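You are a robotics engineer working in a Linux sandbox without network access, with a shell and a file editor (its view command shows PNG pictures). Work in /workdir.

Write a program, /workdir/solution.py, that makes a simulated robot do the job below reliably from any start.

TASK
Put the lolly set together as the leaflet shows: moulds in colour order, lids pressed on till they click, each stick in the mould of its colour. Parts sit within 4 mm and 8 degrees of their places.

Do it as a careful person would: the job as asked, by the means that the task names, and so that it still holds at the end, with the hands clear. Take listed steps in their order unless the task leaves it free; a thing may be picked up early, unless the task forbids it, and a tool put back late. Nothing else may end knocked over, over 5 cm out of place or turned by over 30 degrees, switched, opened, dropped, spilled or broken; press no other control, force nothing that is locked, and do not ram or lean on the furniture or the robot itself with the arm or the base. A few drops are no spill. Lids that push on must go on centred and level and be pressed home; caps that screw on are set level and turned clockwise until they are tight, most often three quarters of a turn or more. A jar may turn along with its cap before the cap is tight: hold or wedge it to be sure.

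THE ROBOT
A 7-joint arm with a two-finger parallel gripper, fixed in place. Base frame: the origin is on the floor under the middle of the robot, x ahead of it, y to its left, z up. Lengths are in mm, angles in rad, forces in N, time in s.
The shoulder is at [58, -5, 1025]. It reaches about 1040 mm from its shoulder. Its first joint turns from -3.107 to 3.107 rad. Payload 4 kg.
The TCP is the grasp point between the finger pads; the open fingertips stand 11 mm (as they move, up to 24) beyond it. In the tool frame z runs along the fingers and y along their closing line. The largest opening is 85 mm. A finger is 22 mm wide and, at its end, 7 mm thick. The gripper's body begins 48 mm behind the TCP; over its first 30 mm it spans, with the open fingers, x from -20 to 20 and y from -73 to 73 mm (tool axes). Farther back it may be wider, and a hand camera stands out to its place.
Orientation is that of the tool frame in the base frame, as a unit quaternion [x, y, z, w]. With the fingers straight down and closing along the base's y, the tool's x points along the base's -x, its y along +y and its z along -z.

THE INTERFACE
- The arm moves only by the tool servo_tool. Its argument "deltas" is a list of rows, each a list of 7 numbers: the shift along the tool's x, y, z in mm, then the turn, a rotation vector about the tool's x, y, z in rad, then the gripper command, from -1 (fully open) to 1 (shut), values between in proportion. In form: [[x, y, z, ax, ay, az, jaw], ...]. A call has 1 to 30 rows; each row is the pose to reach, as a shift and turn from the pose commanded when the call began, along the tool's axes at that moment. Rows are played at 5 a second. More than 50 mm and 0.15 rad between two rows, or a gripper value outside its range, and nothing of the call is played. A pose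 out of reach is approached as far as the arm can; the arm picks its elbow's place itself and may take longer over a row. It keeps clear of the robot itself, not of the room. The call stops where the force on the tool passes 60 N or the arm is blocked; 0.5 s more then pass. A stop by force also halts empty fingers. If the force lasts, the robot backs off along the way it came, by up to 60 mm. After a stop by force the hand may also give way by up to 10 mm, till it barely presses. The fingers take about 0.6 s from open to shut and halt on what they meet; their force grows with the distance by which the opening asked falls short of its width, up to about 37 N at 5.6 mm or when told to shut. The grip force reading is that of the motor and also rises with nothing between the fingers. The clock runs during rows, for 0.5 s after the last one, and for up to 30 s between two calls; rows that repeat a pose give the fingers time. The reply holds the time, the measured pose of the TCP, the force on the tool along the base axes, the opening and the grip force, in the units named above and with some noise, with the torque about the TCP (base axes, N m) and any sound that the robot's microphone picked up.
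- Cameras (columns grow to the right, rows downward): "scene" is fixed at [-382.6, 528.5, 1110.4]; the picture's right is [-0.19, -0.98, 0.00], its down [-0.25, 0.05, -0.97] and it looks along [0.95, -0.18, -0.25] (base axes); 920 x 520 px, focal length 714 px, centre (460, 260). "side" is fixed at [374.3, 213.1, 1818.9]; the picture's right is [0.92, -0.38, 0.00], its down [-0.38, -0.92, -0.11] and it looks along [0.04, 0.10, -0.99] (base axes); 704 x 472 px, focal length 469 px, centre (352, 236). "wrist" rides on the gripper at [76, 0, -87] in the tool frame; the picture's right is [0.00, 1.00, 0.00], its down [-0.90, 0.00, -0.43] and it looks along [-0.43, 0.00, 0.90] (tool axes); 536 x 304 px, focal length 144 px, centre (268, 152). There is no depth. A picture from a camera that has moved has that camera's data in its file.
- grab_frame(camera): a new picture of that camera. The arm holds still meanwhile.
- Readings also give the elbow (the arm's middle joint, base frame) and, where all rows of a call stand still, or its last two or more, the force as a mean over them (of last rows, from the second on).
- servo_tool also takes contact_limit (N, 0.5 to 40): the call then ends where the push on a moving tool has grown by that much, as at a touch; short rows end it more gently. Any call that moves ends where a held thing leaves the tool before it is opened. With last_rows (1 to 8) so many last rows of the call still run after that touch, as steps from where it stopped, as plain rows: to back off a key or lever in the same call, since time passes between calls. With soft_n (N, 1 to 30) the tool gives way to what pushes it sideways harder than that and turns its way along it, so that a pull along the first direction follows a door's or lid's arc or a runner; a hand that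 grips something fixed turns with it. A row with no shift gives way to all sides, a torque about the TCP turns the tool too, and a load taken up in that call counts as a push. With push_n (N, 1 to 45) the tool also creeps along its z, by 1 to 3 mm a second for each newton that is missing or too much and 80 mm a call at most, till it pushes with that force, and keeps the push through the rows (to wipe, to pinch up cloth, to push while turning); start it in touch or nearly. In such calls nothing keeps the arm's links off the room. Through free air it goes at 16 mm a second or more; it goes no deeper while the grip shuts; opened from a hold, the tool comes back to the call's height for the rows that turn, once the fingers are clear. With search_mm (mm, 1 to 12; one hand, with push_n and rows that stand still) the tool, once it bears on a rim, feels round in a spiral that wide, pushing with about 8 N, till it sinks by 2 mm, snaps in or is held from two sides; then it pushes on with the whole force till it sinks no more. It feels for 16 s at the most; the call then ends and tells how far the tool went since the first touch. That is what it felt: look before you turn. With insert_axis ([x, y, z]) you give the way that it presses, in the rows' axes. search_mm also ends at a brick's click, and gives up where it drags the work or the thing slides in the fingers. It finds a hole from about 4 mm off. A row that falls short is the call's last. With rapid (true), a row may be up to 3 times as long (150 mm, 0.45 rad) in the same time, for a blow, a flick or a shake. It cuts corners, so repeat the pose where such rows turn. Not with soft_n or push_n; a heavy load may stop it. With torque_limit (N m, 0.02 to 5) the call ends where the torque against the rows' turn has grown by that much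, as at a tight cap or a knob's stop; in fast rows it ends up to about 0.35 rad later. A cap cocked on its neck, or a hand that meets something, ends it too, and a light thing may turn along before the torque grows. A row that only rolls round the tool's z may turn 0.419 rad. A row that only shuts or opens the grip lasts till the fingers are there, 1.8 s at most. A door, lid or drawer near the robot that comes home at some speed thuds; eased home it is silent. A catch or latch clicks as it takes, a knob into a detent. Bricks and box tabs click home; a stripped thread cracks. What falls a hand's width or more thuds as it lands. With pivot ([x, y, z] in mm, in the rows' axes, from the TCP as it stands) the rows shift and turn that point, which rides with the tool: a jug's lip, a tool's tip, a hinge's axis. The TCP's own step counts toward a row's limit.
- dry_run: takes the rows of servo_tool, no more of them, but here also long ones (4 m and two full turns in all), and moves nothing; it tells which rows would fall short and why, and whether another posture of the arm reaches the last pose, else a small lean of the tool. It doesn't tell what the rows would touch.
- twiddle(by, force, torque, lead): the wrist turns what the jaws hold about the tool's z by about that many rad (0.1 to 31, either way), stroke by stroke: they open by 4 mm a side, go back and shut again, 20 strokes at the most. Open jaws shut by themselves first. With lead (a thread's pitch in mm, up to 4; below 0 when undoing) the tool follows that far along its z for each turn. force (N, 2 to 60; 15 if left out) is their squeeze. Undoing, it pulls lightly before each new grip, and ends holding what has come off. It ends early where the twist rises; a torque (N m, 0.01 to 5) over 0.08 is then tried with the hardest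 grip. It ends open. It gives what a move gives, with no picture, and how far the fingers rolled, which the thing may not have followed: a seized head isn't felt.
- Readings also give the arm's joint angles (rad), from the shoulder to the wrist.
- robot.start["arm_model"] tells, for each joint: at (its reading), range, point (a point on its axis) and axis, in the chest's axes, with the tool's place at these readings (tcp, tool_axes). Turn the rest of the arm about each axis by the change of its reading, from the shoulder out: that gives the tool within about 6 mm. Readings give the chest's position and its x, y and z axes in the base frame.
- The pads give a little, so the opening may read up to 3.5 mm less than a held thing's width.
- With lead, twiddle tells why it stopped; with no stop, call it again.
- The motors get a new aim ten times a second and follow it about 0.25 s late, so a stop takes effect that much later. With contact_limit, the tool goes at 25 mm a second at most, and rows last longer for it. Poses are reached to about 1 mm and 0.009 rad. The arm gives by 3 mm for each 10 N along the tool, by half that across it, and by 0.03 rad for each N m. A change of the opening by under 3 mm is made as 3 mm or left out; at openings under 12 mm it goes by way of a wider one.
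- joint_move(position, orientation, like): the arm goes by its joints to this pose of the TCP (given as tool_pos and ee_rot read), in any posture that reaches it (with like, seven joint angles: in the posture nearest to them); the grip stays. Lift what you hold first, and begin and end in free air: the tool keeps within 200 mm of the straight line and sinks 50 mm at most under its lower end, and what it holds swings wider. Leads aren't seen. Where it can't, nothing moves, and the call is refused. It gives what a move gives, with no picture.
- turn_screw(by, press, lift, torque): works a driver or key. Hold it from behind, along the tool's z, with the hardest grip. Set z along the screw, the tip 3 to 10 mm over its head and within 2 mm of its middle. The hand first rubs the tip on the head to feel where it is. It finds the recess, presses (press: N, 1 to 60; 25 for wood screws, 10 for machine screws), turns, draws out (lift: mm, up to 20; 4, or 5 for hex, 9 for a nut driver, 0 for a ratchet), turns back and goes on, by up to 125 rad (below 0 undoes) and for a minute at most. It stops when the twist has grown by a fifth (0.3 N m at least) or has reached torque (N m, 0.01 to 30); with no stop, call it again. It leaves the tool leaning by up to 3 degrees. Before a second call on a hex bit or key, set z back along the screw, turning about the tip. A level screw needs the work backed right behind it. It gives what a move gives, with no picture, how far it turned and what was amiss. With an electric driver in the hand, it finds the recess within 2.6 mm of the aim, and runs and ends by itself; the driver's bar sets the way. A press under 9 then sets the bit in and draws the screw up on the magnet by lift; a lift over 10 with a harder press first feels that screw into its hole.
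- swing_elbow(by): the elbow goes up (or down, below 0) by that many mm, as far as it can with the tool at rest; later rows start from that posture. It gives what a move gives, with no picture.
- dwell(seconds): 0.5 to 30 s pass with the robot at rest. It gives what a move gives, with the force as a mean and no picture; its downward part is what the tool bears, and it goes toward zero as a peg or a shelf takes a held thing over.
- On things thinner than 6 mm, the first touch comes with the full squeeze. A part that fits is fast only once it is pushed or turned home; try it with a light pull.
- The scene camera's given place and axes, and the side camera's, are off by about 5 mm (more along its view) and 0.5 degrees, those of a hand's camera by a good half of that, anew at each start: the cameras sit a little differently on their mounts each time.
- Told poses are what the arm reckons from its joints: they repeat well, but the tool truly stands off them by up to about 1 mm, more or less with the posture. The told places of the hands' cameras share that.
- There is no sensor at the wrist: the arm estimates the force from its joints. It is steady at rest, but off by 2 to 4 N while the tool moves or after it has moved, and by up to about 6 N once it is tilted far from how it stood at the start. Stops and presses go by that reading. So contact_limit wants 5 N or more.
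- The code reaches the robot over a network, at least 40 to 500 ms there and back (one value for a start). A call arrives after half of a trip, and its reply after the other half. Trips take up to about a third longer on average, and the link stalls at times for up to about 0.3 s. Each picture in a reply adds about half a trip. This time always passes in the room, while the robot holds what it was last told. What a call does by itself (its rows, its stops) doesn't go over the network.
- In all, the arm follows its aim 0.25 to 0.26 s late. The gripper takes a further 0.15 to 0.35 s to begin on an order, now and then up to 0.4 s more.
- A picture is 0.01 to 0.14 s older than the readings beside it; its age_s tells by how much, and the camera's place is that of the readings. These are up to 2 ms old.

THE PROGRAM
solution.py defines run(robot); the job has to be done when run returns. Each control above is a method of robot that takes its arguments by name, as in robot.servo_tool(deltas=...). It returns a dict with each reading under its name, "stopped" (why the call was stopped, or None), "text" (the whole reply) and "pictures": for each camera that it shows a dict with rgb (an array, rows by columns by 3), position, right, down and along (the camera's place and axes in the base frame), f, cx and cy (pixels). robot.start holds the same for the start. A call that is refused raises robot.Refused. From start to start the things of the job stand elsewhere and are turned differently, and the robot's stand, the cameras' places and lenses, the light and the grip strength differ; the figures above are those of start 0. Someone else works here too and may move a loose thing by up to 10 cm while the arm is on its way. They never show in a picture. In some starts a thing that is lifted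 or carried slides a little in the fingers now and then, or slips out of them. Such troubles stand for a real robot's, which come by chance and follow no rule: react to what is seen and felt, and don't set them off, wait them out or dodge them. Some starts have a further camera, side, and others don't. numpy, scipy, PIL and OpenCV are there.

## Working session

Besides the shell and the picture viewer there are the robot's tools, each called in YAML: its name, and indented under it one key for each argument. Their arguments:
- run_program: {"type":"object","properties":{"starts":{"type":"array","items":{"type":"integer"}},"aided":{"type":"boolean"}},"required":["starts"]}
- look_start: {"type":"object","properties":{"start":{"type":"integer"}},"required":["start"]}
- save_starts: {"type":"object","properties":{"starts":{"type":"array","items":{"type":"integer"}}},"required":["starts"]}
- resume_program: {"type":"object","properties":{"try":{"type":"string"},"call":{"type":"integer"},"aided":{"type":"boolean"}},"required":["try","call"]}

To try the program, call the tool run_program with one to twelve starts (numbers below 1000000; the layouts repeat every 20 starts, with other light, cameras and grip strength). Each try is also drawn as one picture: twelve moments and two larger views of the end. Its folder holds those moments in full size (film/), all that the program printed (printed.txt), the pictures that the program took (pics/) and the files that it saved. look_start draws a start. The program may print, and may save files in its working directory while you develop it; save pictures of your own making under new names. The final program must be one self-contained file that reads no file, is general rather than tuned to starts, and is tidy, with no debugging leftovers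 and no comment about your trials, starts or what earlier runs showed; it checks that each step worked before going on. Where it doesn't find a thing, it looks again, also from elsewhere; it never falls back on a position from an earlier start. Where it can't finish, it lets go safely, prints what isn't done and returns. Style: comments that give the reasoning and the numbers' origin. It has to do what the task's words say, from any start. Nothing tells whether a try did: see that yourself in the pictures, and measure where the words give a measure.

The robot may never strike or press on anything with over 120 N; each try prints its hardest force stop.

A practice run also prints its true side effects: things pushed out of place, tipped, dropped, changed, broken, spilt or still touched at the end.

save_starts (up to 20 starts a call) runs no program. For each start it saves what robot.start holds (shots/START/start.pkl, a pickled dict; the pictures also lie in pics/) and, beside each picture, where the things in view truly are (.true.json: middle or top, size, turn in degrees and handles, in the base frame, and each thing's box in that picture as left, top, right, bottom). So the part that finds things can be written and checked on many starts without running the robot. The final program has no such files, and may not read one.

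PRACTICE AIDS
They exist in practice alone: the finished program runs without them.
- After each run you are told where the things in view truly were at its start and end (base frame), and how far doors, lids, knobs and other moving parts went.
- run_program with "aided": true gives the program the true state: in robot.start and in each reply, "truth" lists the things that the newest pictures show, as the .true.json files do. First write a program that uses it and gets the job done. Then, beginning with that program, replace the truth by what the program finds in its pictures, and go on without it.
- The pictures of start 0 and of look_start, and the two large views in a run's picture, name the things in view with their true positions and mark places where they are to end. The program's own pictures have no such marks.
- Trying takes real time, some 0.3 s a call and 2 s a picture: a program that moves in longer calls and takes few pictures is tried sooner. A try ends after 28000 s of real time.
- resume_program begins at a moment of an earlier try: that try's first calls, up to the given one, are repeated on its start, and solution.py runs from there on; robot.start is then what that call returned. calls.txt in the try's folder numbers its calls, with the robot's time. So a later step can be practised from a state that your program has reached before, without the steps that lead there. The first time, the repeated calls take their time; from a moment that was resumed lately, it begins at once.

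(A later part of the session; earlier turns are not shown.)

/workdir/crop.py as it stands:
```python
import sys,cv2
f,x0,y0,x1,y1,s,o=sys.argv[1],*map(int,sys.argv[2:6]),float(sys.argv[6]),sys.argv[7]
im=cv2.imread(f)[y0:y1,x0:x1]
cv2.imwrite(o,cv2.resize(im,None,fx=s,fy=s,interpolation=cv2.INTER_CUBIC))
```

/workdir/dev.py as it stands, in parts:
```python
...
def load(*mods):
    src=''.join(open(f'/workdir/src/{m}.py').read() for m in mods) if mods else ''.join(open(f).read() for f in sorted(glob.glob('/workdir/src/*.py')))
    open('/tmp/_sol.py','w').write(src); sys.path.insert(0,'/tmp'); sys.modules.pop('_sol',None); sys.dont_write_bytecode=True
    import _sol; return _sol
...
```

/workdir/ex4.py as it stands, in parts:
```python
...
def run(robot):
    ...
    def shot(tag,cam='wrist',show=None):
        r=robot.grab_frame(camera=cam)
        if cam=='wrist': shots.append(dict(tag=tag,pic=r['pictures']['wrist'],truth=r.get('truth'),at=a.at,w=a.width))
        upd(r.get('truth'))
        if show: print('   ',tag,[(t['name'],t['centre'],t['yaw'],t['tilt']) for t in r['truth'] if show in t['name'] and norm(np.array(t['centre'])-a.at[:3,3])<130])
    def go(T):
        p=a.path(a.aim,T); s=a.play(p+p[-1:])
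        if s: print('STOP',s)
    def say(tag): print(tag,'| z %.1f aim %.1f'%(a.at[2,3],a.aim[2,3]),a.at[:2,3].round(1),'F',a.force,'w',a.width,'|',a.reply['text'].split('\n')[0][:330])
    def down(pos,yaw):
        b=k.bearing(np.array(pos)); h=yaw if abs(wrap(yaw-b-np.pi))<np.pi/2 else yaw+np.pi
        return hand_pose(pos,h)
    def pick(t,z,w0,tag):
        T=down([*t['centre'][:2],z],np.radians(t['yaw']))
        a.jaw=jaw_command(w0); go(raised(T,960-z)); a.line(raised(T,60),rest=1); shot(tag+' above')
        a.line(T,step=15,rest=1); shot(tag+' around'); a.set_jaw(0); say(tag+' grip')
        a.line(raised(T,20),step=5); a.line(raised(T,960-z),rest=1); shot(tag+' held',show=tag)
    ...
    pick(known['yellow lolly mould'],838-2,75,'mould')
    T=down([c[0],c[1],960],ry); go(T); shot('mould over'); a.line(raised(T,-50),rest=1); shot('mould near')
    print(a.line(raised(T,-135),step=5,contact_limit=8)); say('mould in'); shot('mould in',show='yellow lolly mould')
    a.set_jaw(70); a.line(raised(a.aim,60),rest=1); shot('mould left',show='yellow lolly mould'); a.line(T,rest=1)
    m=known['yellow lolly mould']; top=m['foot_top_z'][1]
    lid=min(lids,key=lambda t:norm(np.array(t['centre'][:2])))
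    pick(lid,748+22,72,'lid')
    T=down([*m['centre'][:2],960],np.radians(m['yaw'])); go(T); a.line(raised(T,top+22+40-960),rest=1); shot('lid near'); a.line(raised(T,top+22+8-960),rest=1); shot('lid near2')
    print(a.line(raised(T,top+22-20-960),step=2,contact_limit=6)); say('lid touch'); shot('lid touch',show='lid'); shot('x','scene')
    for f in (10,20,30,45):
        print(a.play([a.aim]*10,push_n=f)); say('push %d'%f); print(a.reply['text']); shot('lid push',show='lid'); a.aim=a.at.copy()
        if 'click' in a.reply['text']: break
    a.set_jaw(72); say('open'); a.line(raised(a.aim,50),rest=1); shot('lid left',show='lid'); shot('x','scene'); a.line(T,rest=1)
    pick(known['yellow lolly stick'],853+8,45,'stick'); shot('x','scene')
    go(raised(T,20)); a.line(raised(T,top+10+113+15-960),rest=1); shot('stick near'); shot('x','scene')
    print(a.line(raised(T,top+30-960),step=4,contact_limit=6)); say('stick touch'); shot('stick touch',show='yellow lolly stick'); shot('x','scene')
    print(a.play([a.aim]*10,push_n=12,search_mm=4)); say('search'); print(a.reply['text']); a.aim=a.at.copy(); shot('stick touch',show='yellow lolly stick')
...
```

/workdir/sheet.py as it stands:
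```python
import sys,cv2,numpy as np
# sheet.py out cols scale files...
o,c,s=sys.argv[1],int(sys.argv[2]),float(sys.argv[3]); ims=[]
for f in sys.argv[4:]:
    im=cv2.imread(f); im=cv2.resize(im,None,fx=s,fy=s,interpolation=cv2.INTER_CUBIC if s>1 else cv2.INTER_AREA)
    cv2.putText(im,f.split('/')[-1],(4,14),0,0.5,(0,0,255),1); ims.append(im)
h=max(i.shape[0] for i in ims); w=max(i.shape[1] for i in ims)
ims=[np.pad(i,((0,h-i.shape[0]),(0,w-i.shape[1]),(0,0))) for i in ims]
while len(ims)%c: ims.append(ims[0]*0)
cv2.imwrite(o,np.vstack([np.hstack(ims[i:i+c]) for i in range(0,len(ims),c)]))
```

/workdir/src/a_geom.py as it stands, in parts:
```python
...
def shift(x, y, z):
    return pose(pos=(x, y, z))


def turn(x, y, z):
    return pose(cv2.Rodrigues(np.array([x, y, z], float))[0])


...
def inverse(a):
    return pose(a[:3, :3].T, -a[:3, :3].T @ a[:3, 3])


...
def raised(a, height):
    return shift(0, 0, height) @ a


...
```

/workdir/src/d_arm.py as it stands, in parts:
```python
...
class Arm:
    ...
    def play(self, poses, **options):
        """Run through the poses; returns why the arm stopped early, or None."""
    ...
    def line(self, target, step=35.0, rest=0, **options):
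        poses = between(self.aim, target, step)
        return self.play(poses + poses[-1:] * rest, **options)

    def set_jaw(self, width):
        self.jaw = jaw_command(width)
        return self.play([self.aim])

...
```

run_program:
  starts: [0]
  aided: true

```text
start 0: the program ran to its end; ended at 128 s after 76 calls; force stops 0; side effects: none; picture: runs/007_start0/film.png
truly, at the start (base frame, mm): lolly rack middle [482.0, 473.0, 773.0], turned -117.0 degrees; red lolly mould middle [380.0, 620.0, 793.0], turned -51.0 degrees; red lolly stick middle [714.0, 259.0, 800.0], turned -45.0 degrees; orange lolly mould middle [300.0, 680.0, 793.0], turned -98.0 degrees; orange lolly stick middle [814.0, 159.0, 800.0], turned -45.0 degrees; yellow lolly mould middle [355.0, 533.0, 793.0], turned -45.0 degrees; yellow lolly stick middle [681.0, 292.0, 800.0], turned -45.0 degrees; green lolly mould middle [214.0, 559.0, 793.0], turned -80.0 degrees; green lolly stick middle [782.0, 191.0, 800.0], turned -45.0 degrees; blue lolly mould middle [272.0, 523.0, 793.0], turned -90.0 degrees; blue lolly stick middle [748.0, 225.0, 800.0], turned -45.0 degrees; drip lid middle [721.0, 346.0, 755.0], turned -4.0 degrees; drip lid middle [613.0, 112.0, 755.0], turned -113.0 degrees; drip lid middle [665.0, 199.0, 755.0], turned 168.0 degrees; drip lid middle [704.0, 114.0, 755.0], turned -45.0 degrees; drip lid middle [763.0, 71.0, 755.0], turned -128.0 degrees
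truly, at the end (base frame, mm): lolly rack middle [482.0, 473.0, 773.0], turned -117.0 degrees; red lolly mould middle [380.0, 620.0, 793.0], turned -51.0 degrees; red lolly stick middle [707.0, 253.0, 801.0], turned -44.0 degrees; orange lolly mould middle [300.0, 680.0, 793.0], turned -98.0 degrees; orange lolly stick middle [811.0, 157.0, 800.0], turned -44.0 degrees; yellow lolly mould middle [482.0, 474.0, 796.0], turned -117.0 degrees; yellow lolly stick middle [499.0, 509.0, 835.0], turned -117.0 degrees; green lolly mould middle [214.0, 559.0, 793.0], turned -80.0 degrees; green lolly stick middle [777.0, 189.0, 800.0], turned -44.0 degrees; blue lolly mould middle [272.0, 523.0, 793.0], turned -90.0 degrees; blue lolly stick middle [742.0, 222.0, 800.0], turned -44.0 degrees; drip lid middle [713.0, 342.0, 755.0], turned -3.0 degrees; drip lid middle [482.0, 474.0, 839.0], turned -117.0 degrees; drip lid middle [661.0, 193.0, 755.0], turned 169.0 degrees; drip lid middle [701.0, 109.0, 755.0], turned -44.0 degrees; drip lid middle [762.0, 68.0, 755.0], turned -126.0 degrees
-6.18 -6.25 28.67] w 52.8 | t: 71.7
t: 71.7
tool_pos: [482.7, 473.1, 854.0]
ee_rot: [0.852, 0.524, 0.005, -0.001]
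force: [-6.6, -6.7, 31.1]
mean force: [-6.18, -6.25, 28.67]
torque: [-0.18, 0.11, 0.09]
gripper_width: 52.8
gripper_force: 36.7
joint angles: [0.761, 0.948, -0.192, 0.993, 0.168, 1.204, 0.171]
elbow: [310.9, 231.1, 1272.0]
joints allow a turn about the tool's z of: [3.665, -3.316]
chest position: [-0.6, -0.7, 1024.8]
chest axes: [[1.0, 0.0, 0.0006], [0.0, 1.0, 0.0007], [-0.0006, -0.0007, 1.0]]
    lid push [('drip lid', [483.0, 474.0, 839.0], -117.0, 0)]
None
push 45 | z 826.3 aim 854.0 [485.3 478.5] F [-5.62 -4.05 33.78] w 52.8 | t: 75.0
t: 75.0
tool_pos: [485.3, 478.5, 826.3]
ee_rot: [0.851, 0.526, 0.009, -0.007]
force: [-6.1, -3.5, 40.2]
mean force: [-5.62, -4.05, 33.78]
torque: [-0.09, 0.19, 0.16]
gripper_width: 52.8
gripper_force: 35.9
joint angles: [0.757, 0.983, -0.192, 1.014, 0.169, 1.138, 0.171]
elbow: [316.9, 236.0, 1258.9]
joints allow a turn about the tool's z of: [3.665, -3.316]
chest position: [-0.7, -0.8, 1024.8]
chest axes: [[1.0, 0.0, 0.0007], [0.0, 1.0, 0.0007], [-0.0007, -0.0007, 1.0]]
    lid push [('drip lid', [483.0, 474.0, 839.0], -117.0, 1)]
open | z 826.4 aim 826.3 [485.  478.4] F [-0.82  1.49  0.58] w 71.7 | t: 77.8
    lid left [('drip lid', [482.0, 473.0, 839.0], -117.0, 0)]
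stick grip | z 833.5 aim 861.0 [677.4 287.1] F [1.39 2.06 1.1 ] w 19.8 | t: 91.9
    stick held [('yellow lolly stick', [676.0, 288.0, 898.0], -46.0, 1)]
stopped in row 7: the force on the tool changed by as much as was asked; the commanded pose now lies on the row's line, as far along as the tool got
stick touch | z 931.7 aim 931.8 [480.  470.4] F [-0.9  0.5  1.7] w 19.8 | t: 104.5
    stick touch [('yellow lolly stick', [479.0, 468.0, 899.0], 62.0, 2)]
None
search | z 931.5 aim 931.8 [481.  471.5] F [-0.31 -0.05  7.99] w 19.8 | t: 123.0
t: 123.0
tool_pos: [481.0, 471.5, 931.5]
ee_rot: [0.859, 0.512, -0.008, 0.009]
force: [-1.4, -2.2, 9.1]
mean force: [-0.31, -0.05, 7.99]
torque: [-0.4, -0.12, 0.05]
gripper_width: 19.8
gripper_force: 36.9
joint angles: [0.785, 0.901, -0.171, 0.827, 0.147, 1.442, 0.162]
elbow: [296.9, 229.0, 1286.9]
joints allow a turn about the tool's z of: [3.491, -3.142]
the tool went since the first touch: [0.6, 0.4, -0.1]
chest position: [-0.0, -0.2, 1024.7]
chest axes: [[1.0, 0.0, 0.0001], [0.0, 1.0, 0.0002], [-0.0001, -0.0002, 1.0]]
    stick touch [('yellow lolly stick', [480.0, 469.0, 899.0], 62.0, 1)]
    stick left []
```

```bash
cd /workdir && grep -v -E "^(t:|tool_pos|ee_rot|force|mean force|torque|gripper_|joint|elbow|chest)" runs/007_start0/printed.txt; cat runs/007_start0/calls.txt | sed -n 25,60p | cut -c1-200; ls runs/007_start0/pics
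```

```text
mould grip | z 836.0 aim 836.0 [354.9 533. ] F [-0.1   0.7   0.46] w 47.7 | t: 17.8
    mould held [('yellow lolly mould', [355.0, 533.0, 917.0], -45.0, 0)]
stopped in row 17: the force on the tool changed by as much as was asked; the commanded pose now lies on the row's line, as far along as the tool got
mould in | z 838.9 aim 839.0 [481.9 472.7] F [-0.3  0.7  0.3] w 47.7 | t: 31.6
    mould in [('yellow lolly mould', [482.0, 473.0, 796.0], -117.0, 0)]
    mould left [('yellow lolly mould', [482.0, 473.0, 796.0], -117.0, 0)]
lid grip | z 770.2 aim 770.0 [612.5 111.5] F [-0.48  0.61  0.13] w 53.1 | t: 47.1
    lid held [('drip lid', [613.0, 113.0, 945.0], -113.0, 0)]
stopped in row 11: the force on the tool changed by as much as was asked; the commanded pose now lies on the row's line, as far along as the tool got
lid touch | z 855.6 aim 855.6 [482.6 473.5] F [-0.7  1.1  1.1] w 52.8 | t: 61.2
    lid touch [('drip lid', [483.0, 474.0, 840.0], -117.0, 0)]
None
push 10 | z 855.3 aim 855.6 [482.6 473.7] F [-1.65  0.25  8.58] w 53.1 | t: 65.0
    lid push [('drip lid', [483.0, 474.0, 840.0], -117.0, 0)]
None
push 20 | z 854.2 aim 855.3 [482.6 473. ] F [-4.78 -3.42 18.65] w 53.1 | t: 68.4
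heard: snap
    lid push [('drip lid', [483.0, 474.0, 839.0], -117.0, 0)]
None
push 30 | z 854.0 aim 854.2 [482.7 473.1] F [-6.18 -6.25 28.67] w 52.8 | t: 71.7
    lid push [('drip lid', [483.0, 474.0, 839.0], -117.0, 0)]
None
push 45 | z 826.3 aim 854.0 [485.3 478.5] F [-5.62 -4.05 33.78] w 52.8 | t: 75.0
    lid push [('drip lid', [483.0, 474.0, 839.0], -117.0, 1)]
open | z 826.4 aim 826.3 [485.  478.4] F [-0.82  1.49  0.58] w 71.7 | t: 77.8
    lid left [('drip lid', [482.0, 473.0, 839.0], -117.0, 0)]
stick grip | z 833.5 aim 861.0 [677.4 287.1] F [1.39 2.06 1.1 ] w 19.8 | t: 91.9
    stick held [('yellow lolly stick', [676.0, 288.0, 898.0], -46.0, 1)]
stopped in row 7: the force on the tool changed by as much as was asked; the commanded pose now lies on the row's line, as far along as the tool got
stick touch | z 931.7 aim 931.8 [480.  470.4] F [-0.9  0.5  1.7] w 19.8 | t: 104.5
    stick touch [('yellow lolly stick', [479.0, 468.0, 899.0], 62.0, 2)]
None
search | z 931.5 aim 931.8 [481.  471.5] F [-0.31 -0.05  7.99] w 19.8 | t: 123.0
the tool went since the first touch: [0.6, 0.4, -0.1]
    stick touch [('yellow lolly stick', [480.0, 469.0, 899.0], 62.0, 1)]
    stick left []
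25 42.0 s servo_tool
26 42.5 s grab_frame
27 44.5 s servo_tool
28 44.8 s grab_frame
29 47.1 s servo_tool
30 48.7 s servo_tool
31 50.8 s servo_tool
32 51.1 s grab_frame
33 54.5 s servo_tool
34 55.9 s servo_tool
35 56.2 s grab_frame
36 57.6 s servo_tool
37 57.9 s grab_frame
38 61.2 s servo_tool
39 61.5 s grab_frame
40 62.0 s grab_frame
41 65.0 s servo_tool
42 65.4 s grab_frame
43 68.4 s servo_tool
44 68.8 s grab_frame
45 71.7 s servo_tool
46 72.0 s grab_frame
47 75.0 s servo_tool
48 75.3 s grab_frame
49 77.8 s servo_tool
50 79.2 s servo_tool
51 79.5 s grab_frame
52 80.1 s grab_frame
53 81.9 s servo_tool
54 85.8 s servo_tool
55 87.2 s servo_tool
56 87.5 s grab_frame
57 89.5 s servo_tool
58 89.8 s grab_frame
59 91.9 s servo_tool
60 93.5 s servo_tool
000_scene.json
000_scene.png
000_side.json
000_side.png
000_wrist.json
000_wrist.png
005_wrist.json
005_wrist.png
009_wrist.json
009_wrist.png
011_wrist.json
011_wrist.png
016_wrist.json
016_wrist.png
019_wrist.json
019_wrist.png
021_wrist.json
021_wrist.png
024_wrist.json
024_wrist.png
027_wrist.json
027_wrist.png
033_wrist.json
033_wrist.png
035_wrist.json
035_wrist.png
040_wrist.json
040_wrist.png
044_wrist.json
044_wrist.png
046_wrist.json
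046_wrist.png
049_wrist.json
049_wrist.png
050_scene.json
050_scene.png
052_wrist.json
052_wrist.png
055_wrist.json
055_wrist.png
057_wrist.json
057_wrist.png
060_wrist.json
060_wrist.png
063_wrist.json
063_wrist.png
064_scene.json
064_scene.png
069_wrist.json
069_wrist.png
071_wrist.json
071_wrist.png
076_wrist.json
076_wrist.png
077_scene.json
077_scene.png
081_wrist.json
081_wrist.png
082_scene.json
082_scene.png
084_wrist.json
084_wrist.png
085_scene.json
085_scene.png
088_wrist.json
088_wrist.png
091_wrist.json
091_wrist.png
092_scene.json
092_scene.png
```

```bash
cd /workdir && python3 -c "
import pickle,numpy as np
for s in pickle.load(open('runs/007_start0/shots.pkl','rb')): print(s['tag'],s['at'][:3,3],s['w'])
"; python3 sheet.py v/a.jpg 3 1 runs/007_start0/pics/0{19,21,24,40,44,46,49,60,63,69,71,76,81,84,88}_wrist.png
```

```text
over [ 397.9  296.8 1090.1] 85.1
mould above [355.2 532.3 895.9] 75.2
mould around [354.8 532.9 835.5] 75.2
mould held [354.7 532.9 960.4] 47.7
mould over [482.3 472.4 959.4] 47.7
mould near [481.9 472.2 910.1] 47.7
mould in [481.9 472.7 838.9] 47.7
mould left [482.2 473.  899. ] 70.4
lid above [612.5 111.7 829.6] 70.4
lid around [612.7 112.2 770. ] 70.4
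lid held [612.8 112.2 960.7] 53.1
lid near [482.  472.8 903. ] 52.8
lid near2 [482.1 472.6 870.4] 52.8
lid touch [482.6 473.5 855.6] 52.8
lid push [482.6 473.7 855.3] 53.1
lid push [482.6 473.  854.2] 53.1
lid push [482.7 473.1 854. ] 52.8
lid push [485.3 478.5 826.3] 52.8
lid left [482.4 473.7 845.5] 71.7
stick above [676.7 286.8 892.7] 45.4
stick around [676.2 285.6 833. ] 45.4
stick held [677.5 287.7 931.9] 19.8
stick near [480.3 471.3 948.1] 19.8
stick touch [480.  470.4 931.7] 19.8
stick touch [481.  471.5 931.5] 19.8
stick left [479.1 471.6 985.3] 45.4
```

View /workdir/v/a.jpg

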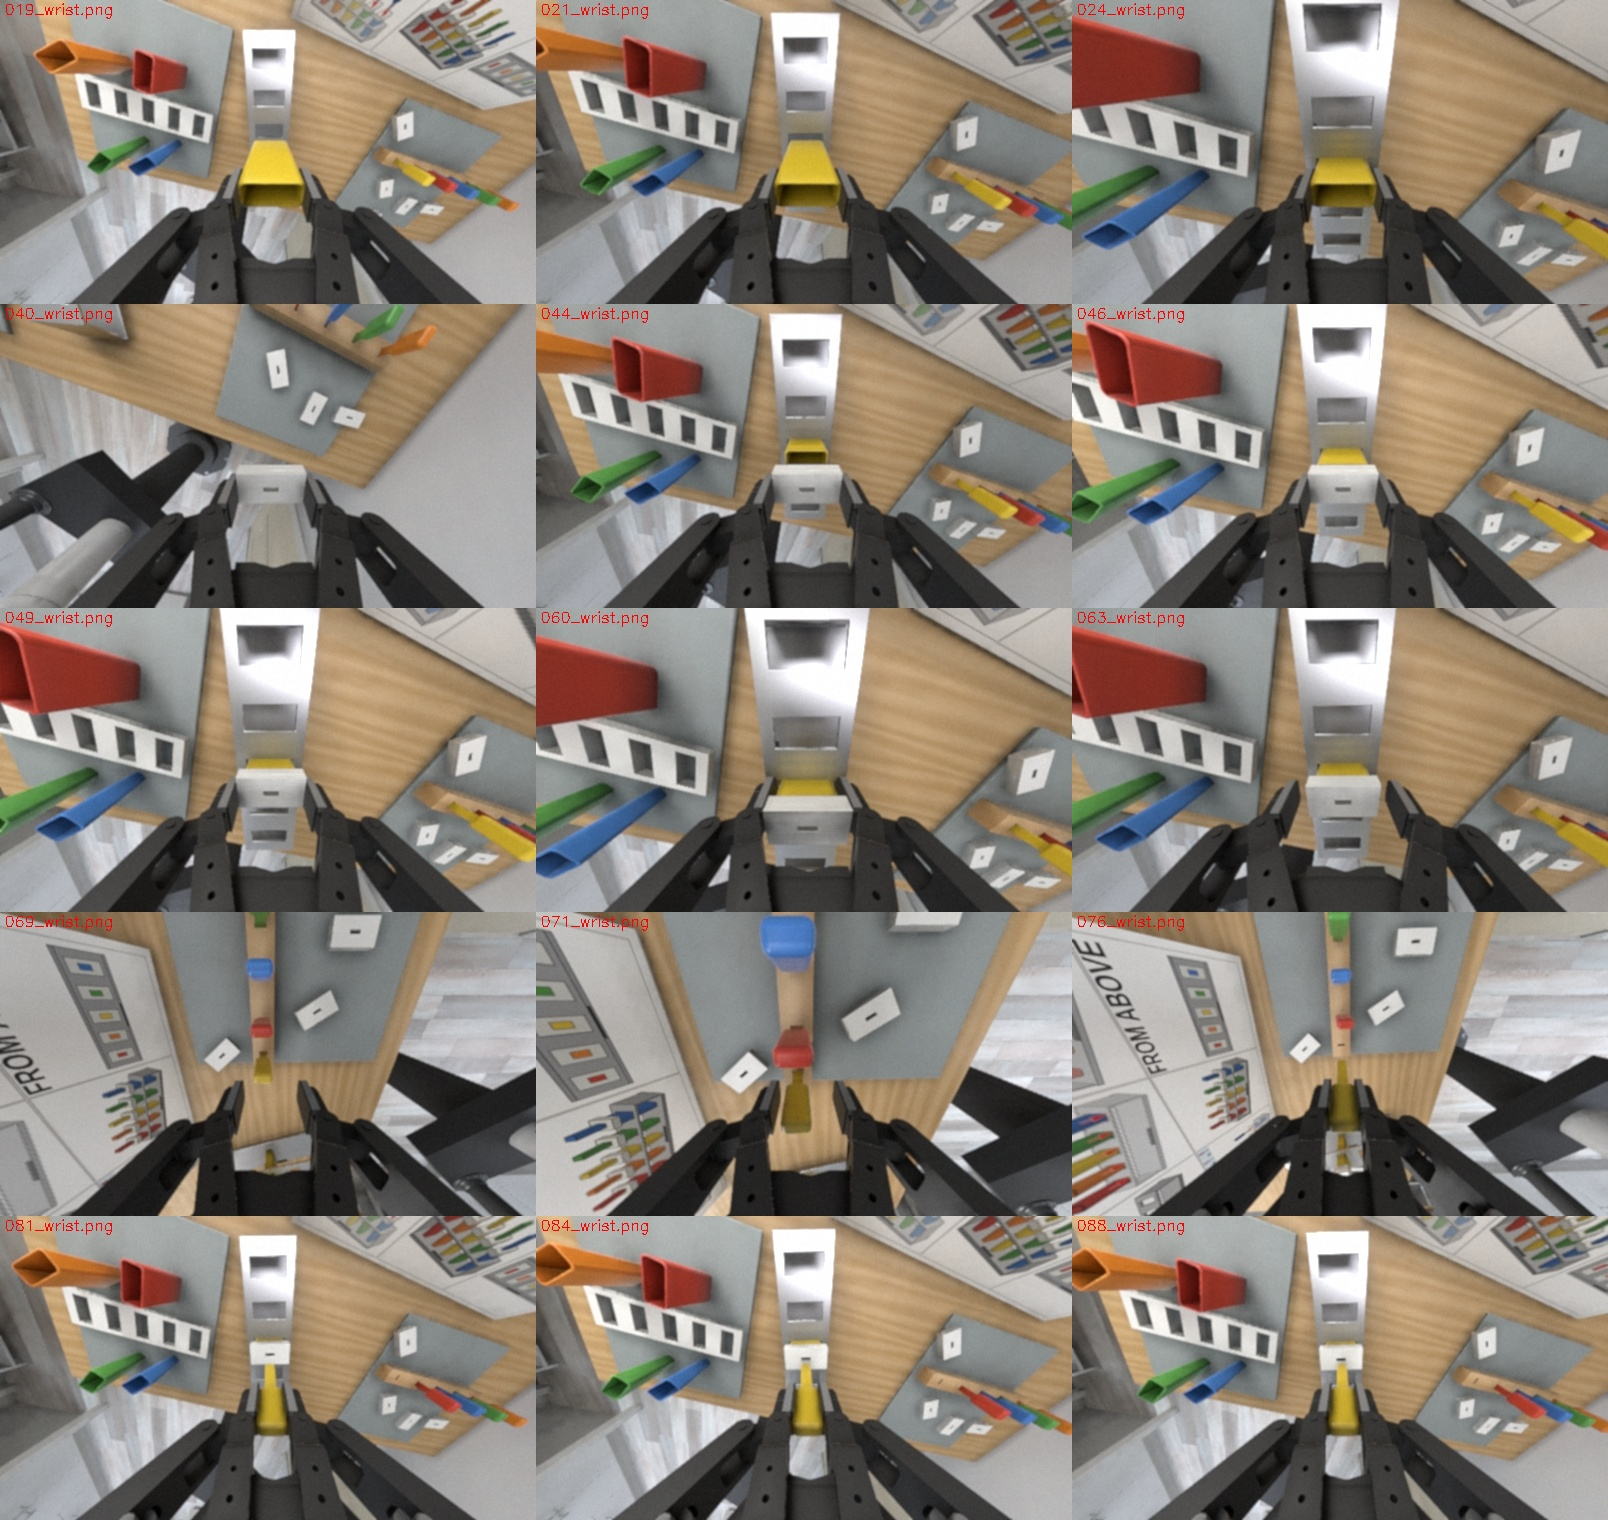

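```bash
cd /workdir && python3 crop.py runs/007_start0/pics/082_scene.png 300 150 460 400 4 v/c1.png; python3 crop.py runs/007_start0/pics/077_scene.png 400 90 560 340 4 v/c2.png; python3 crop.py runs/007_start0/pics/081_wrist.png 228 105 308 230 8 v/c3.png; python3 sheet.py v/a.jpg 3 1 v/c1.png v/c2.png v/c3.png
```

```text
(no output)
```

View /workdir/v/a.jpg

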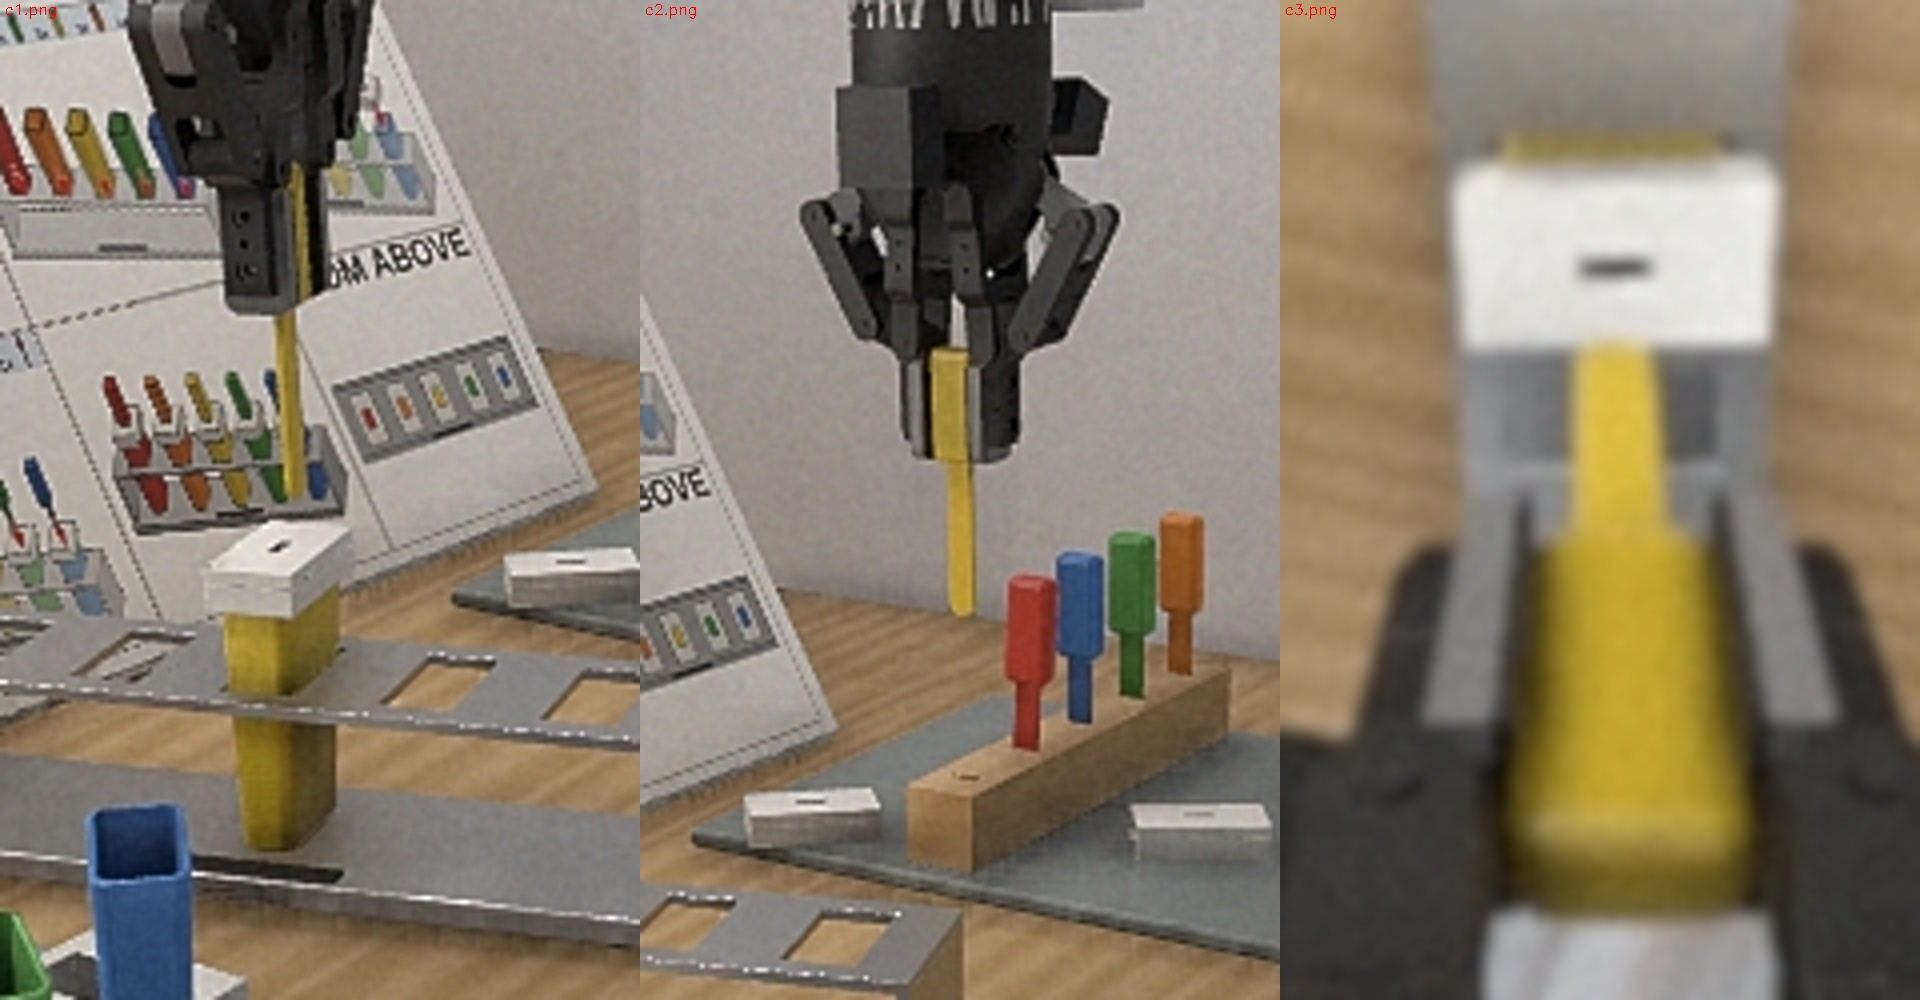

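```bash
cd /workdir && python3 - <<'EOF'
s=open('ex4.py').read()
i=s.index("    print(a.line(raised(T,top+22-20-960)")
s=s[:i]+'''
    H=raised(T,top+22+5-960)
    for d in [(0,0,0),(1,0,0),(2,0,0),(3,0,0),(-1,0,0),(-2,0,0),(-3,0,0),(0,1,0),(0,2,0),(0,3,0),(0,-1,0),(0,-2,0),(0,-3,0),(0,0,.04),(0,0,.08),(0,0,-.04),(0,0,-.08),(0,0,0)]:
        G=H@shift(d[0],d[1],0)@turn(0,0,d[2]); a.line(raised(G,12)); a.line(G,rest=1); e=(inverse(H)@a.at)[:2,3]
        a.line(raised(G,-16),step=2,contact_limit=5); print('lid',d,e.round(1),(inverse(H)@a.at)[:3,3].round(1),a.force)
        if d!=(0,0,0): a.line(G)
    a.set_jaw(72); a.line(raised(a.aim,50),rest=1); shot('lid left',show='lid'); a.set_jaw(0)
    P=raised(T,top+7+24+6-960); a.line(P,rest=1); shot('press')
    print(a.line(raised(P,-12),step=2,contact_limit=5)); say('tip touch')
    for n in range(14):
        a.line(raised(a.aim,-3),rest=2); print('press',n,a.at[:3,3],a.aim[2,3].round(1),a.force,[l for l in a.reply['text'].split('\\n') if 'heard' in l])
        if a.force[2]>45: break
    a.line(raised(P,20),rest=1); say('up'); a.set_jaw(60); shot('lid left',show='lid'); a.line(T,rest=1)
    st=dict(known['yellow lolly stick']); st['yaw']+=90
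    pick(st,853-6,28,'stick'); shot('x','scene')
    T=down([*m['centre'][:2],980],np.radians(m['yaw']+90)); go(T); H=raised(T,846+99+4-980); a.line(raised(H,12),rest=1); shot('stick near'); shot('x','scene')
    for d in [(0,0,0),(0,.7,0),(0,1.4,0),(0,2.1,0),(0,3,0),(0,-.7,0),(0,-1.4,0),(0,-2.1,0),(0,-3,0),(2,0,0),(4,0,0),(-2,0,0),(-4,0,0),(0,0,.1),(0,0,-.1)]:
        G=H@shift(d[0],d[1],0)@turn(0,0,d[2]); a.line(raised(G,12)); a.line(G,rest=1); e=(inverse(H)@a.at)[:2,3]; shot('stick aim')
        a.line(raised(G,-16),step=2,contact_limit=5); print('stick',d,e.round(1),(inverse(H)@a.at)[:3,3].round(1),a.force)
        a.line(G)
    G=H; a.line(G,rest=1); print(a.line(raised(G,-80),step=4,contact_limit=6)); say('stick in'); shot('stick touch',show='yellow lolly stick')
    print(a.play([a.aim]*10,push_n=10,search_mm=4)); say('search'); print(a.reply['text']); shot('stick touch',show='yellow lolly stick')
    a.set_jaw(28); a.line(raised(a.aim,80),rest=1); shot('stick left',show='yellow lolly stick'); shot('x','scene')
    pickle.dump(shots,open('shots.pkl','wb'))
'''
open('ex5.py','w').write(s)
EOF
cat src/a_geom.py src/d_arm.py ex5.py > solution.py
```

```text
(no output)
```

run_program:
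  starts: [0]
  aided: true

```text
start 0: the program ran to its end; ended at 330 s after 228 calls; force stops 0; side effects: none; picture: runs/008_start0/film.png
truly, at the start (base frame, mm): lolly rack middle [482.0, 473.0, 773.0], turned -117.0 degrees; red lolly mould middle [380.0, 620.0, 793.0], turned -51.0 degrees; red lolly stick middle [714.0, 259.0, 800.0], turned -45.0 degrees; orange lolly mould middle [300.0, 680.0, 793.0], turned -98.0 degrees; orange lolly stick middle [814.0, 159.0, 800.0], turned -45.0 degrees; yellow lolly mould middle [355.0, 533.0, 793.0], turned -45.0 degrees; yellow lolly stick middle [681.0, 292.0, 800.0], turned -45.0 degrees; green lolly mould middle [214.0, 559.0, 793.0], turned -80.0 degrees; green lolly stick middle [782.0, 191.0, 800.0], turned -45.0 degrees; blue lolly mould middle [272.0, 523.0, 793.0], turned -90.0 degrees; blue lolly stick middle [748.0, 225.0, 800.0], turned -45.0 degrees; drip lid middle [721.0, 346.0, 755.0], turned -4.0 degrees; drip lid middle [613.0, 112.0, 755.0], turned -113.0 degrees; drip lid middle [665.0, 199.0, 755.0], turned 168.0 degrees; drip lid middle [704.0, 114.0, 755.0], turned -45.0 degrees; drip lid middle [763.0, 71.0, 755.0], turned -128.0 degrees
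truly, at the end (base frame, mm): lolly rack middle [482.0, 473.0, 773.0], turned -117.0 degrees; red lolly mould middle [380.0, 620.0, 793.0], turned -51.0 degrees; red lolly stick middle [714.0, 259.0, 800.0], turned -45.0 degrees; orange lolly mould middle [300.0, 680.0, 793.0], turned -98.0 degrees; orange lolly stick middle [814.0, 159.0, 800.0], turned -45.0 degrees; yellow lolly mould middle [482.0, 473.0, 796.0], turned -117.0 degrees; yellow lolly stick middle [482.0, 474.0, 839.0], turned -118.0 degrees; green lolly mould middle [214.0, 559.0, 793.0], turned -80.0 degrees; green lolly stick middle [782.0, 191.0, 800.0], turned -45.0 degrees; blue lolly mould middle [272.0, 523.0, 793.0], turned -90.0 degrees; blue lolly stick middle [747.0, 225.0, 800.0], turned -45.0 degrees; drip lid middle [720.0, 346.0, 755.0], turned -4.0 degrees; drip lid middle [482.0, 473.0, 839.0], turned -117.0 degrees; drip lid middle [665.0, 199.0, 755.0], turned 168.0 degrees; drip lid middle [704.0, 114.0, 755.0], turned -45.0 degrees; drip lid middle [763.0, 71.0, 755.0], turned -128.0 degrees
1] 843.8 [-8.45 -8.29 35.38] []
press 9 [482.7 473.6 869.1] 840.8 [-9.39 -9.46 39.28] []
press 10 [482.7 473.6 869.1] 837.8 [-10.44 -10.7   43.53] []
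press 11 [482.7 473.6 869.1] 834.8 [-11.39 -11.85  47.38] []
up | z 898.1 aim 898.0 [482.2 473.3] F [-0.8  0.3 -0.1] w 0.0 | t: 184.5
    lid left [('drip lid', [483.0, 473.0, 839.0], -117.0, 0)]
stick grip | z 847.4 aim 847.0 [681.6 292.1] F [-0.92  0.17  0.05] w 12.2 | t: 197.6
    stick held [('yellow lolly stick', [680.0, 292.0, 913.0], -45.0, 0)]
stick (0, 0, 0) [0.4 0.2] [ 0.4 -0.2 16.5] [-0.4  1.7  0.9]
stick (0, 0.7, 0) [0.5 0.6] [0.4 0.5 3.4] [-0.4  0.2  0.9]
stick (0, 1.4, 0) [-0.1  1.7] [-0.3  1.   3.2] [-0.8  0.5  1. ]
stick (0, 2.1, 0) [0.1 2. ] [0.3 1.4 3.4] [-1.5  0.3  0.6]
stick (0, 3, 0) [-0.4  3. ] [-0.2  2.3  3.3] [0.1 0.  1.5]
stick (0, -0.7, 0) [ 0.1 -0.9] [ 0.3 -1.1 16.7] [ 0.1 -0.4  0.9]
stick (0, -1.4, 0) [ 0.2 -1.4] [ 0.1 -1.6 16.8] [-0.8  0.3  1.1]
stick (0, -2.1, 0) [ 0.3 -2. ] [ 0.1 -1.7 16.8] [-0.3  1.8  1.1]
stick (0, -3, 0) [-0.1 -2.9] [-0.3 -3.2 16.5] [-1.2  0.4  0.4]
stick (2, 0, 0) [2.  0.1] [ 2.  -0.  16.2] [-0.4  0.1 -0.2]
stick (4, 0, 0) [4.2 0. ] [ 4.5 -0.3 16.4] [-0.7  0.7  0.9]
stick (-2, 0, 0) [-2.2  0.3] [-1.7 -0.1 16.4] [-0.6  0.6  0.4]
stick (-4, 0, 0) [-4.2  0.4] [-4.   0.6 16.3] [-0.5  1.2 -0.1]
stick (0, 0, 0.1) [ 0.4 -0.4] [-0.1 -0.3 16.2] [-0.3  0.5  1.2]
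stick (0, 0, -0.1) [0.4 0.3] [ 0.6 -0.1 16.6] [-0.7  0.7  0.6]
stopped in row 18: the force on the tool changed by as much as was asked; the commanded pose now lies on the row's line, as far along as the tool got
stick in | z 885.8 aim 885.8 [482.1 473.2] F [-1.1  0.2  0.7] w 12.2 | t: 306.7
    stick touch [('yellow lolly stick', [482.0, 473.0, 839.0], -117.0, 0)]
None
search | z 885.9 aim 885.8 [482.6 474.3] F [-1.89 -0.31  7.22] w 12.2 | t: 324.6
t: 324.6
tool_pos: [482.6, 474.3, 885.9]
ee_rot: [0.97, -0.244, 0.005, -0.002]
force: [0.6, -2.4, 7.8]
mean force: [-1.89, -0.31, 7.22]
torque: [0.06, -0.2, 0.0]
gripper_width: 12.2
gripper_force: 36.7
joint angles: [0.881, 0.904, 0.093, 0.955, -0.07, 1.276, -1.297]
elbow: [275.0, 252.0, 1284.0]
joints allow a turn about the tool's z of: [2.094, -4.712]
the tool went since the first touch: [0.1, 0.4, 0.1]
chest position: [-0.3, -0.1, 1024.8]
chest axes: [[1.0, 0.0, 0.0001], [0.0, 1.0, 0.0002], [-0.0001, -0.0002, 1.0]]
    stick touch [('yellow lolly stick', [483.0, 474.0, 839.0], -118.0, 0)]
    stick left [('yellow lolly stick', [482.0, 474.0, 839.0], -118.0, 0)]
```

```bash
cd /workdir && grep -v -E "^(t:|tool_pos|ee_rot|force|mean force|torque|gripper_|joint|elbow|chest)" runs/008_start0/printed.txt | tail -n +7
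```

```text
lid grip | z 770.1 aim 770.0 [612.5 111.7] F [-1.22  1.1   0.27] w 53.1 | t: 46.7
    lid held [('drip lid', [613.0, 113.0, 945.0], -113.0, 0)]
lid (0, 0, 0) [0.2 0.1] [0.3 0.3 5.4] [-1.5  0.6  0.5]
lid (1, 0, 0) [ 0.8 -0.1] [ 1.1 -0.1  4.9] [-0.1  0.9  0.9]
lid (2, 0, 0) [1.6 0.2] [ 2.  -0.1  4.7] [-0.1  1.   1.5]
lid (3, 0, 0) [ 3.  -0.4] [ 3.1 -0.   4.8] [-0.8  0.   1.2]
lid (-1, 0, 0) [-1.1  0.2] [-0.2  0.5 12.5] [ 0.1 -0.1  0.8]
lid (-2, 0, 0) [-2.3 -0.1] [-1.4  0.3  5. ] [-0.7  0.8  0.7]
lid (-3, 0, 0) [-2.9  0. ] [-2.6  0.3  5.2] [0.2 0.2 0. ]
lid (0, 1, 0) [-0.1  1.5] [ 0.8  0.8 12.4] [0.  0.5 0.9]
lid (0, 2, 0) [-0.6  1.7] [0.2 2.4 4.9] [0.3 0.6 1. ]
lid (0, 3, 0) [-0.   3.3] [0.1 2.8 5. ] [0.2 0.2 1.1]
lid (0, -1, 0) [-0.6 -0.7] [ 0.2 -0.5 12.8] [-0.5  1.   1.7]
lid (0, -2, 0) [-0.6 -2.1] [-0.3 -1.4  4.7] [-0.4  0.6  1. ]
lid (0, -3, 0) [ 0.1 -3.3] [ 0.2 -2.7  4.8] [-0.1  0.7  0.1]
lid (0, 0, 0.04) [-0.3  0.8] [ 0.1 -0.   6.6] [-0.5 -0.4 -0.1]
lid (0, 0, 0.08) [-0.7  0.2] [-0.4  0.2  5. ] [-0.9 -0.1  0.5]
lid (0, 0, -0.04) [-0.6  0.1] [-0.1  0.3  4.9] [-0.3  1.3  0.8]
lid (0, 0, -0.08) [-0.  -0.3] [ 0.2 -0.   4.9] [-0.7  1.2  0.9]
lid (0, 0, 0) [-0.6  0.1] [ 0.3 -0.  12.6] [ 0.  -0.1  1.1]
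    lid left [('drip lid', [482.0, 474.0, 840.0], -117.0, 0)]
stopped in row 6: the force on the tool changed by as much as was asked; the commanded pose now lies on the row's line, as far along as the tool got
tip touch | z 870.8 aim 870.8 [482.3 473.3] F [-0.8  0.4  0.7] w 0.0 | t: 166.1
press 0 [482.5 473.6 870.7] 867.8 [-1.18 -0.03  4.27] []
press 1 [482.6 473.5 870.6] 864.8 [-1.71 -0.29  7.9 ] []
press 2 [483.  473.7 870.4] 861.8 [-2.57 -1.15 11.61] []
press 3 [482.5 473.7 869.3] 858.8 [-2.94 -2.71 15.13] ['heard: snap']
press 4 [482.6 473.5 869.3] 855.8 [-4.3  -3.51 19.15] []
press 5 [482.6 473.5 869.2] 852.8 [-5.41 -4.68 23.25] []
press 6 [482.6 473.5 869.2] 849.8 [-6.45 -5.89 27.33] []
press 7 [482.6 473.5 869.2] 846.8 [-7.44 -7.11 31.37] []
press 8 [482.7 473.5 869.1] 843.8 [-8.45 -8.29 35.38] []
press 9 [482.7 473.6 869.1] 840.8 [-9.39 -9.46 39.28] []
press 10 [482.7 473.6 869.1] 837.8 [-10.44 -10.7   43.53] []
press 11 [482.7 473.6 869.1] 834.8 [-11.39 -11.85  47.38] []
up | z 898.1 aim 898.0 [482.2 473.3] F [-0.8  0.3 -0.1] w 0.0 | t: 184.5
    lid left [('drip lid', [483.0, 473.0, 839.0], -117.0, 0)]
stick grip | z 847.4 aim 847.0 [681.6 292.1] F [-0.92  0.17  0.05] w 12.2 | t: 197.6
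    stick held [('yellow lolly stick', [680.0, 292.0, 913.0], -45.0, 0)]
stick (0, 0, 0) [0.4 0.2] [ 0.4 -0.2 16.5] [-0.4  1.7  0.9]
stick (0, 0.7, 0) [0.5 0.6] [0.4 0.5 3.4] [-0.4  0.2  0.9]
stick (0, 1.4, 0) [-0.1  1.7] [-0.3  1.   3.2] [-0.8  0.5  1. ]
stick (0, 2.1, 0) [0.1 2. ] [0.3 1.4 3.4] [-1.5  0.3  0.6]
stick (0, 3, 0) [-0.4  3. ] [-0.2  2.3  3.3] [0.1 0.  1.5]
stick (0, -0.7, 0) [ 0.1 -0.9] [ 0.3 -1.1 16.7] [ 0.1 -0.4  0.9]
stick (0, -1.4, 0) [ 0.2 -1.4] [ 0.1 -1.6 16.8] [-0.8  0.3  1.1]
stick (0, -2.1, 0) [ 0.3 -2. ] [ 0.1 -1.7 16.8] [-0.3  1.8  1.1]
stick (0, -3, 0) [-0.1 -2.9] [-0.3 -3.2 16.5] [-1.2  0.4  0.4]
stick (2, 0, 0) [2.  0.1] [ 2.  -0.  16.2] [-0.4  0.1 -0.2]
stick (4, 0, 0) [4.2 0. ] [ 4.5 -0.3 16.4] [-0.7  0.7  0.9]
stick (-2, 0, 0) [-2.2  0.3] [-1.7 -0.1 16.4] [-0.6  0.6  0.4]
stick (-4, 0, 0) [-4.2  0.4] [-4.   0.6 16.3] [-0.5  1.2 -0.1]
stick (0, 0, 0.1) [ 0.4 -0.4] [-0.1 -0.3 16.2] [-0.3  0.5  1.2]
stick (0, 0, -0.1) [0.4 0.3] [ 0.6 -0.1 16.6] [-0.7  0.7  0.6]
stopped in row 18: the force on the tool changed by as much as was asked; the commanded pose now lies on the row's line, as far along as the tool got
stick in | z 885.8 aim 885.8 [482.1 473.2] F [-1.1  0.2  0.7] w 12.2 | t: 306.7
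    stick touch [('yellow lolly stick', [482.0, 473.0, 839.0], -117.0, 0)]
None
search | z 885.9 aim 885.8 [482.6 474.3] F [-1.89 -0.31  7.22] w 12.2 | t: 324.6
the tool went since the first touch: [0.1, 0.4, 0.1]
    stick touch [('yellow lolly stick', [483.0, 474.0, 839.0], -118.0, 0)]
    stick left [('yellow lolly stick', [482.0, 474.0, 839.0], -118.0, 0)]
```

```bash
cd /workdir && python3 - <<'EOF'
s=open('ex4.py').read()
i=s.index("    print(a.line(raised(T,top+22-20-960)")
s=s[:i]+'''
    H=raised(T,top+22+5-960)
    def rel(): return (inverse(H)@a.at)[:3,3].round(1)
    offs=[(1.2,0,0),(-2,1,0),(1.5,-2,0),(0,2,0.03),(1,1,-.05)]
    for meth in ('wiggle','wiggle2','search'):
      for d in offs:
        G=H@shift(d[0],d[1],0)@turn(0,0,d[2]); a.line(raised(G,12)); a.line(G,rest=1)
        a.line(raised(G,-16),step=2,contact_limit=5); r0=rel(); t0=a.reply['t']; log=[]
        if meth=='search':
            a.play([a.aim]*10,push_n=8,search_mm=3); log=[l for l in a.reply['text'].split('\\n') if 'went' in l or 'stop' in l or 'heard' in l]
        else:
            B=raised(a.aim,-(2.5 if meth=='wiggle' else 4.5)); a.line(B)
            for rad in (1.2,2.2,3.2):
                n=12
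                a.play([B@shift(rad*np.cos(2*np.pi*i/n),rad*np.sin(2*np.pi*i/n),0)@turn(0,0,0.03*np.sin(2*np.pi*i/n*2.5)) for i in range(n+2)]+[B]); log.append((rel().tolist(),a.force.round(0).tolist()))
                if rel()[2]>r0[2]+1.6: break
        print(meth,d,r0,rel(),'%.0fs'%(a.reply['t']-t0),log)
        a.line(raised(a.aim,30),step=8,rest=2)
        if meth=='search': print('  aim-at',a.aim[:3,3]-a.at[:3,3]); a.aim=a.at.copy()
        shot('up',show='lid')
    a.line(H); a.line(raised(H,-16),step=2,contact_limit=5); a.set_jaw(72); a.line(raised(a.aim,50),rest=1)
'''
open('ex6.py','w').write(s)
EOF
cat src/a_geom.py src/d_arm.py ex6.py > solution.py
```

```text
(no output)
```

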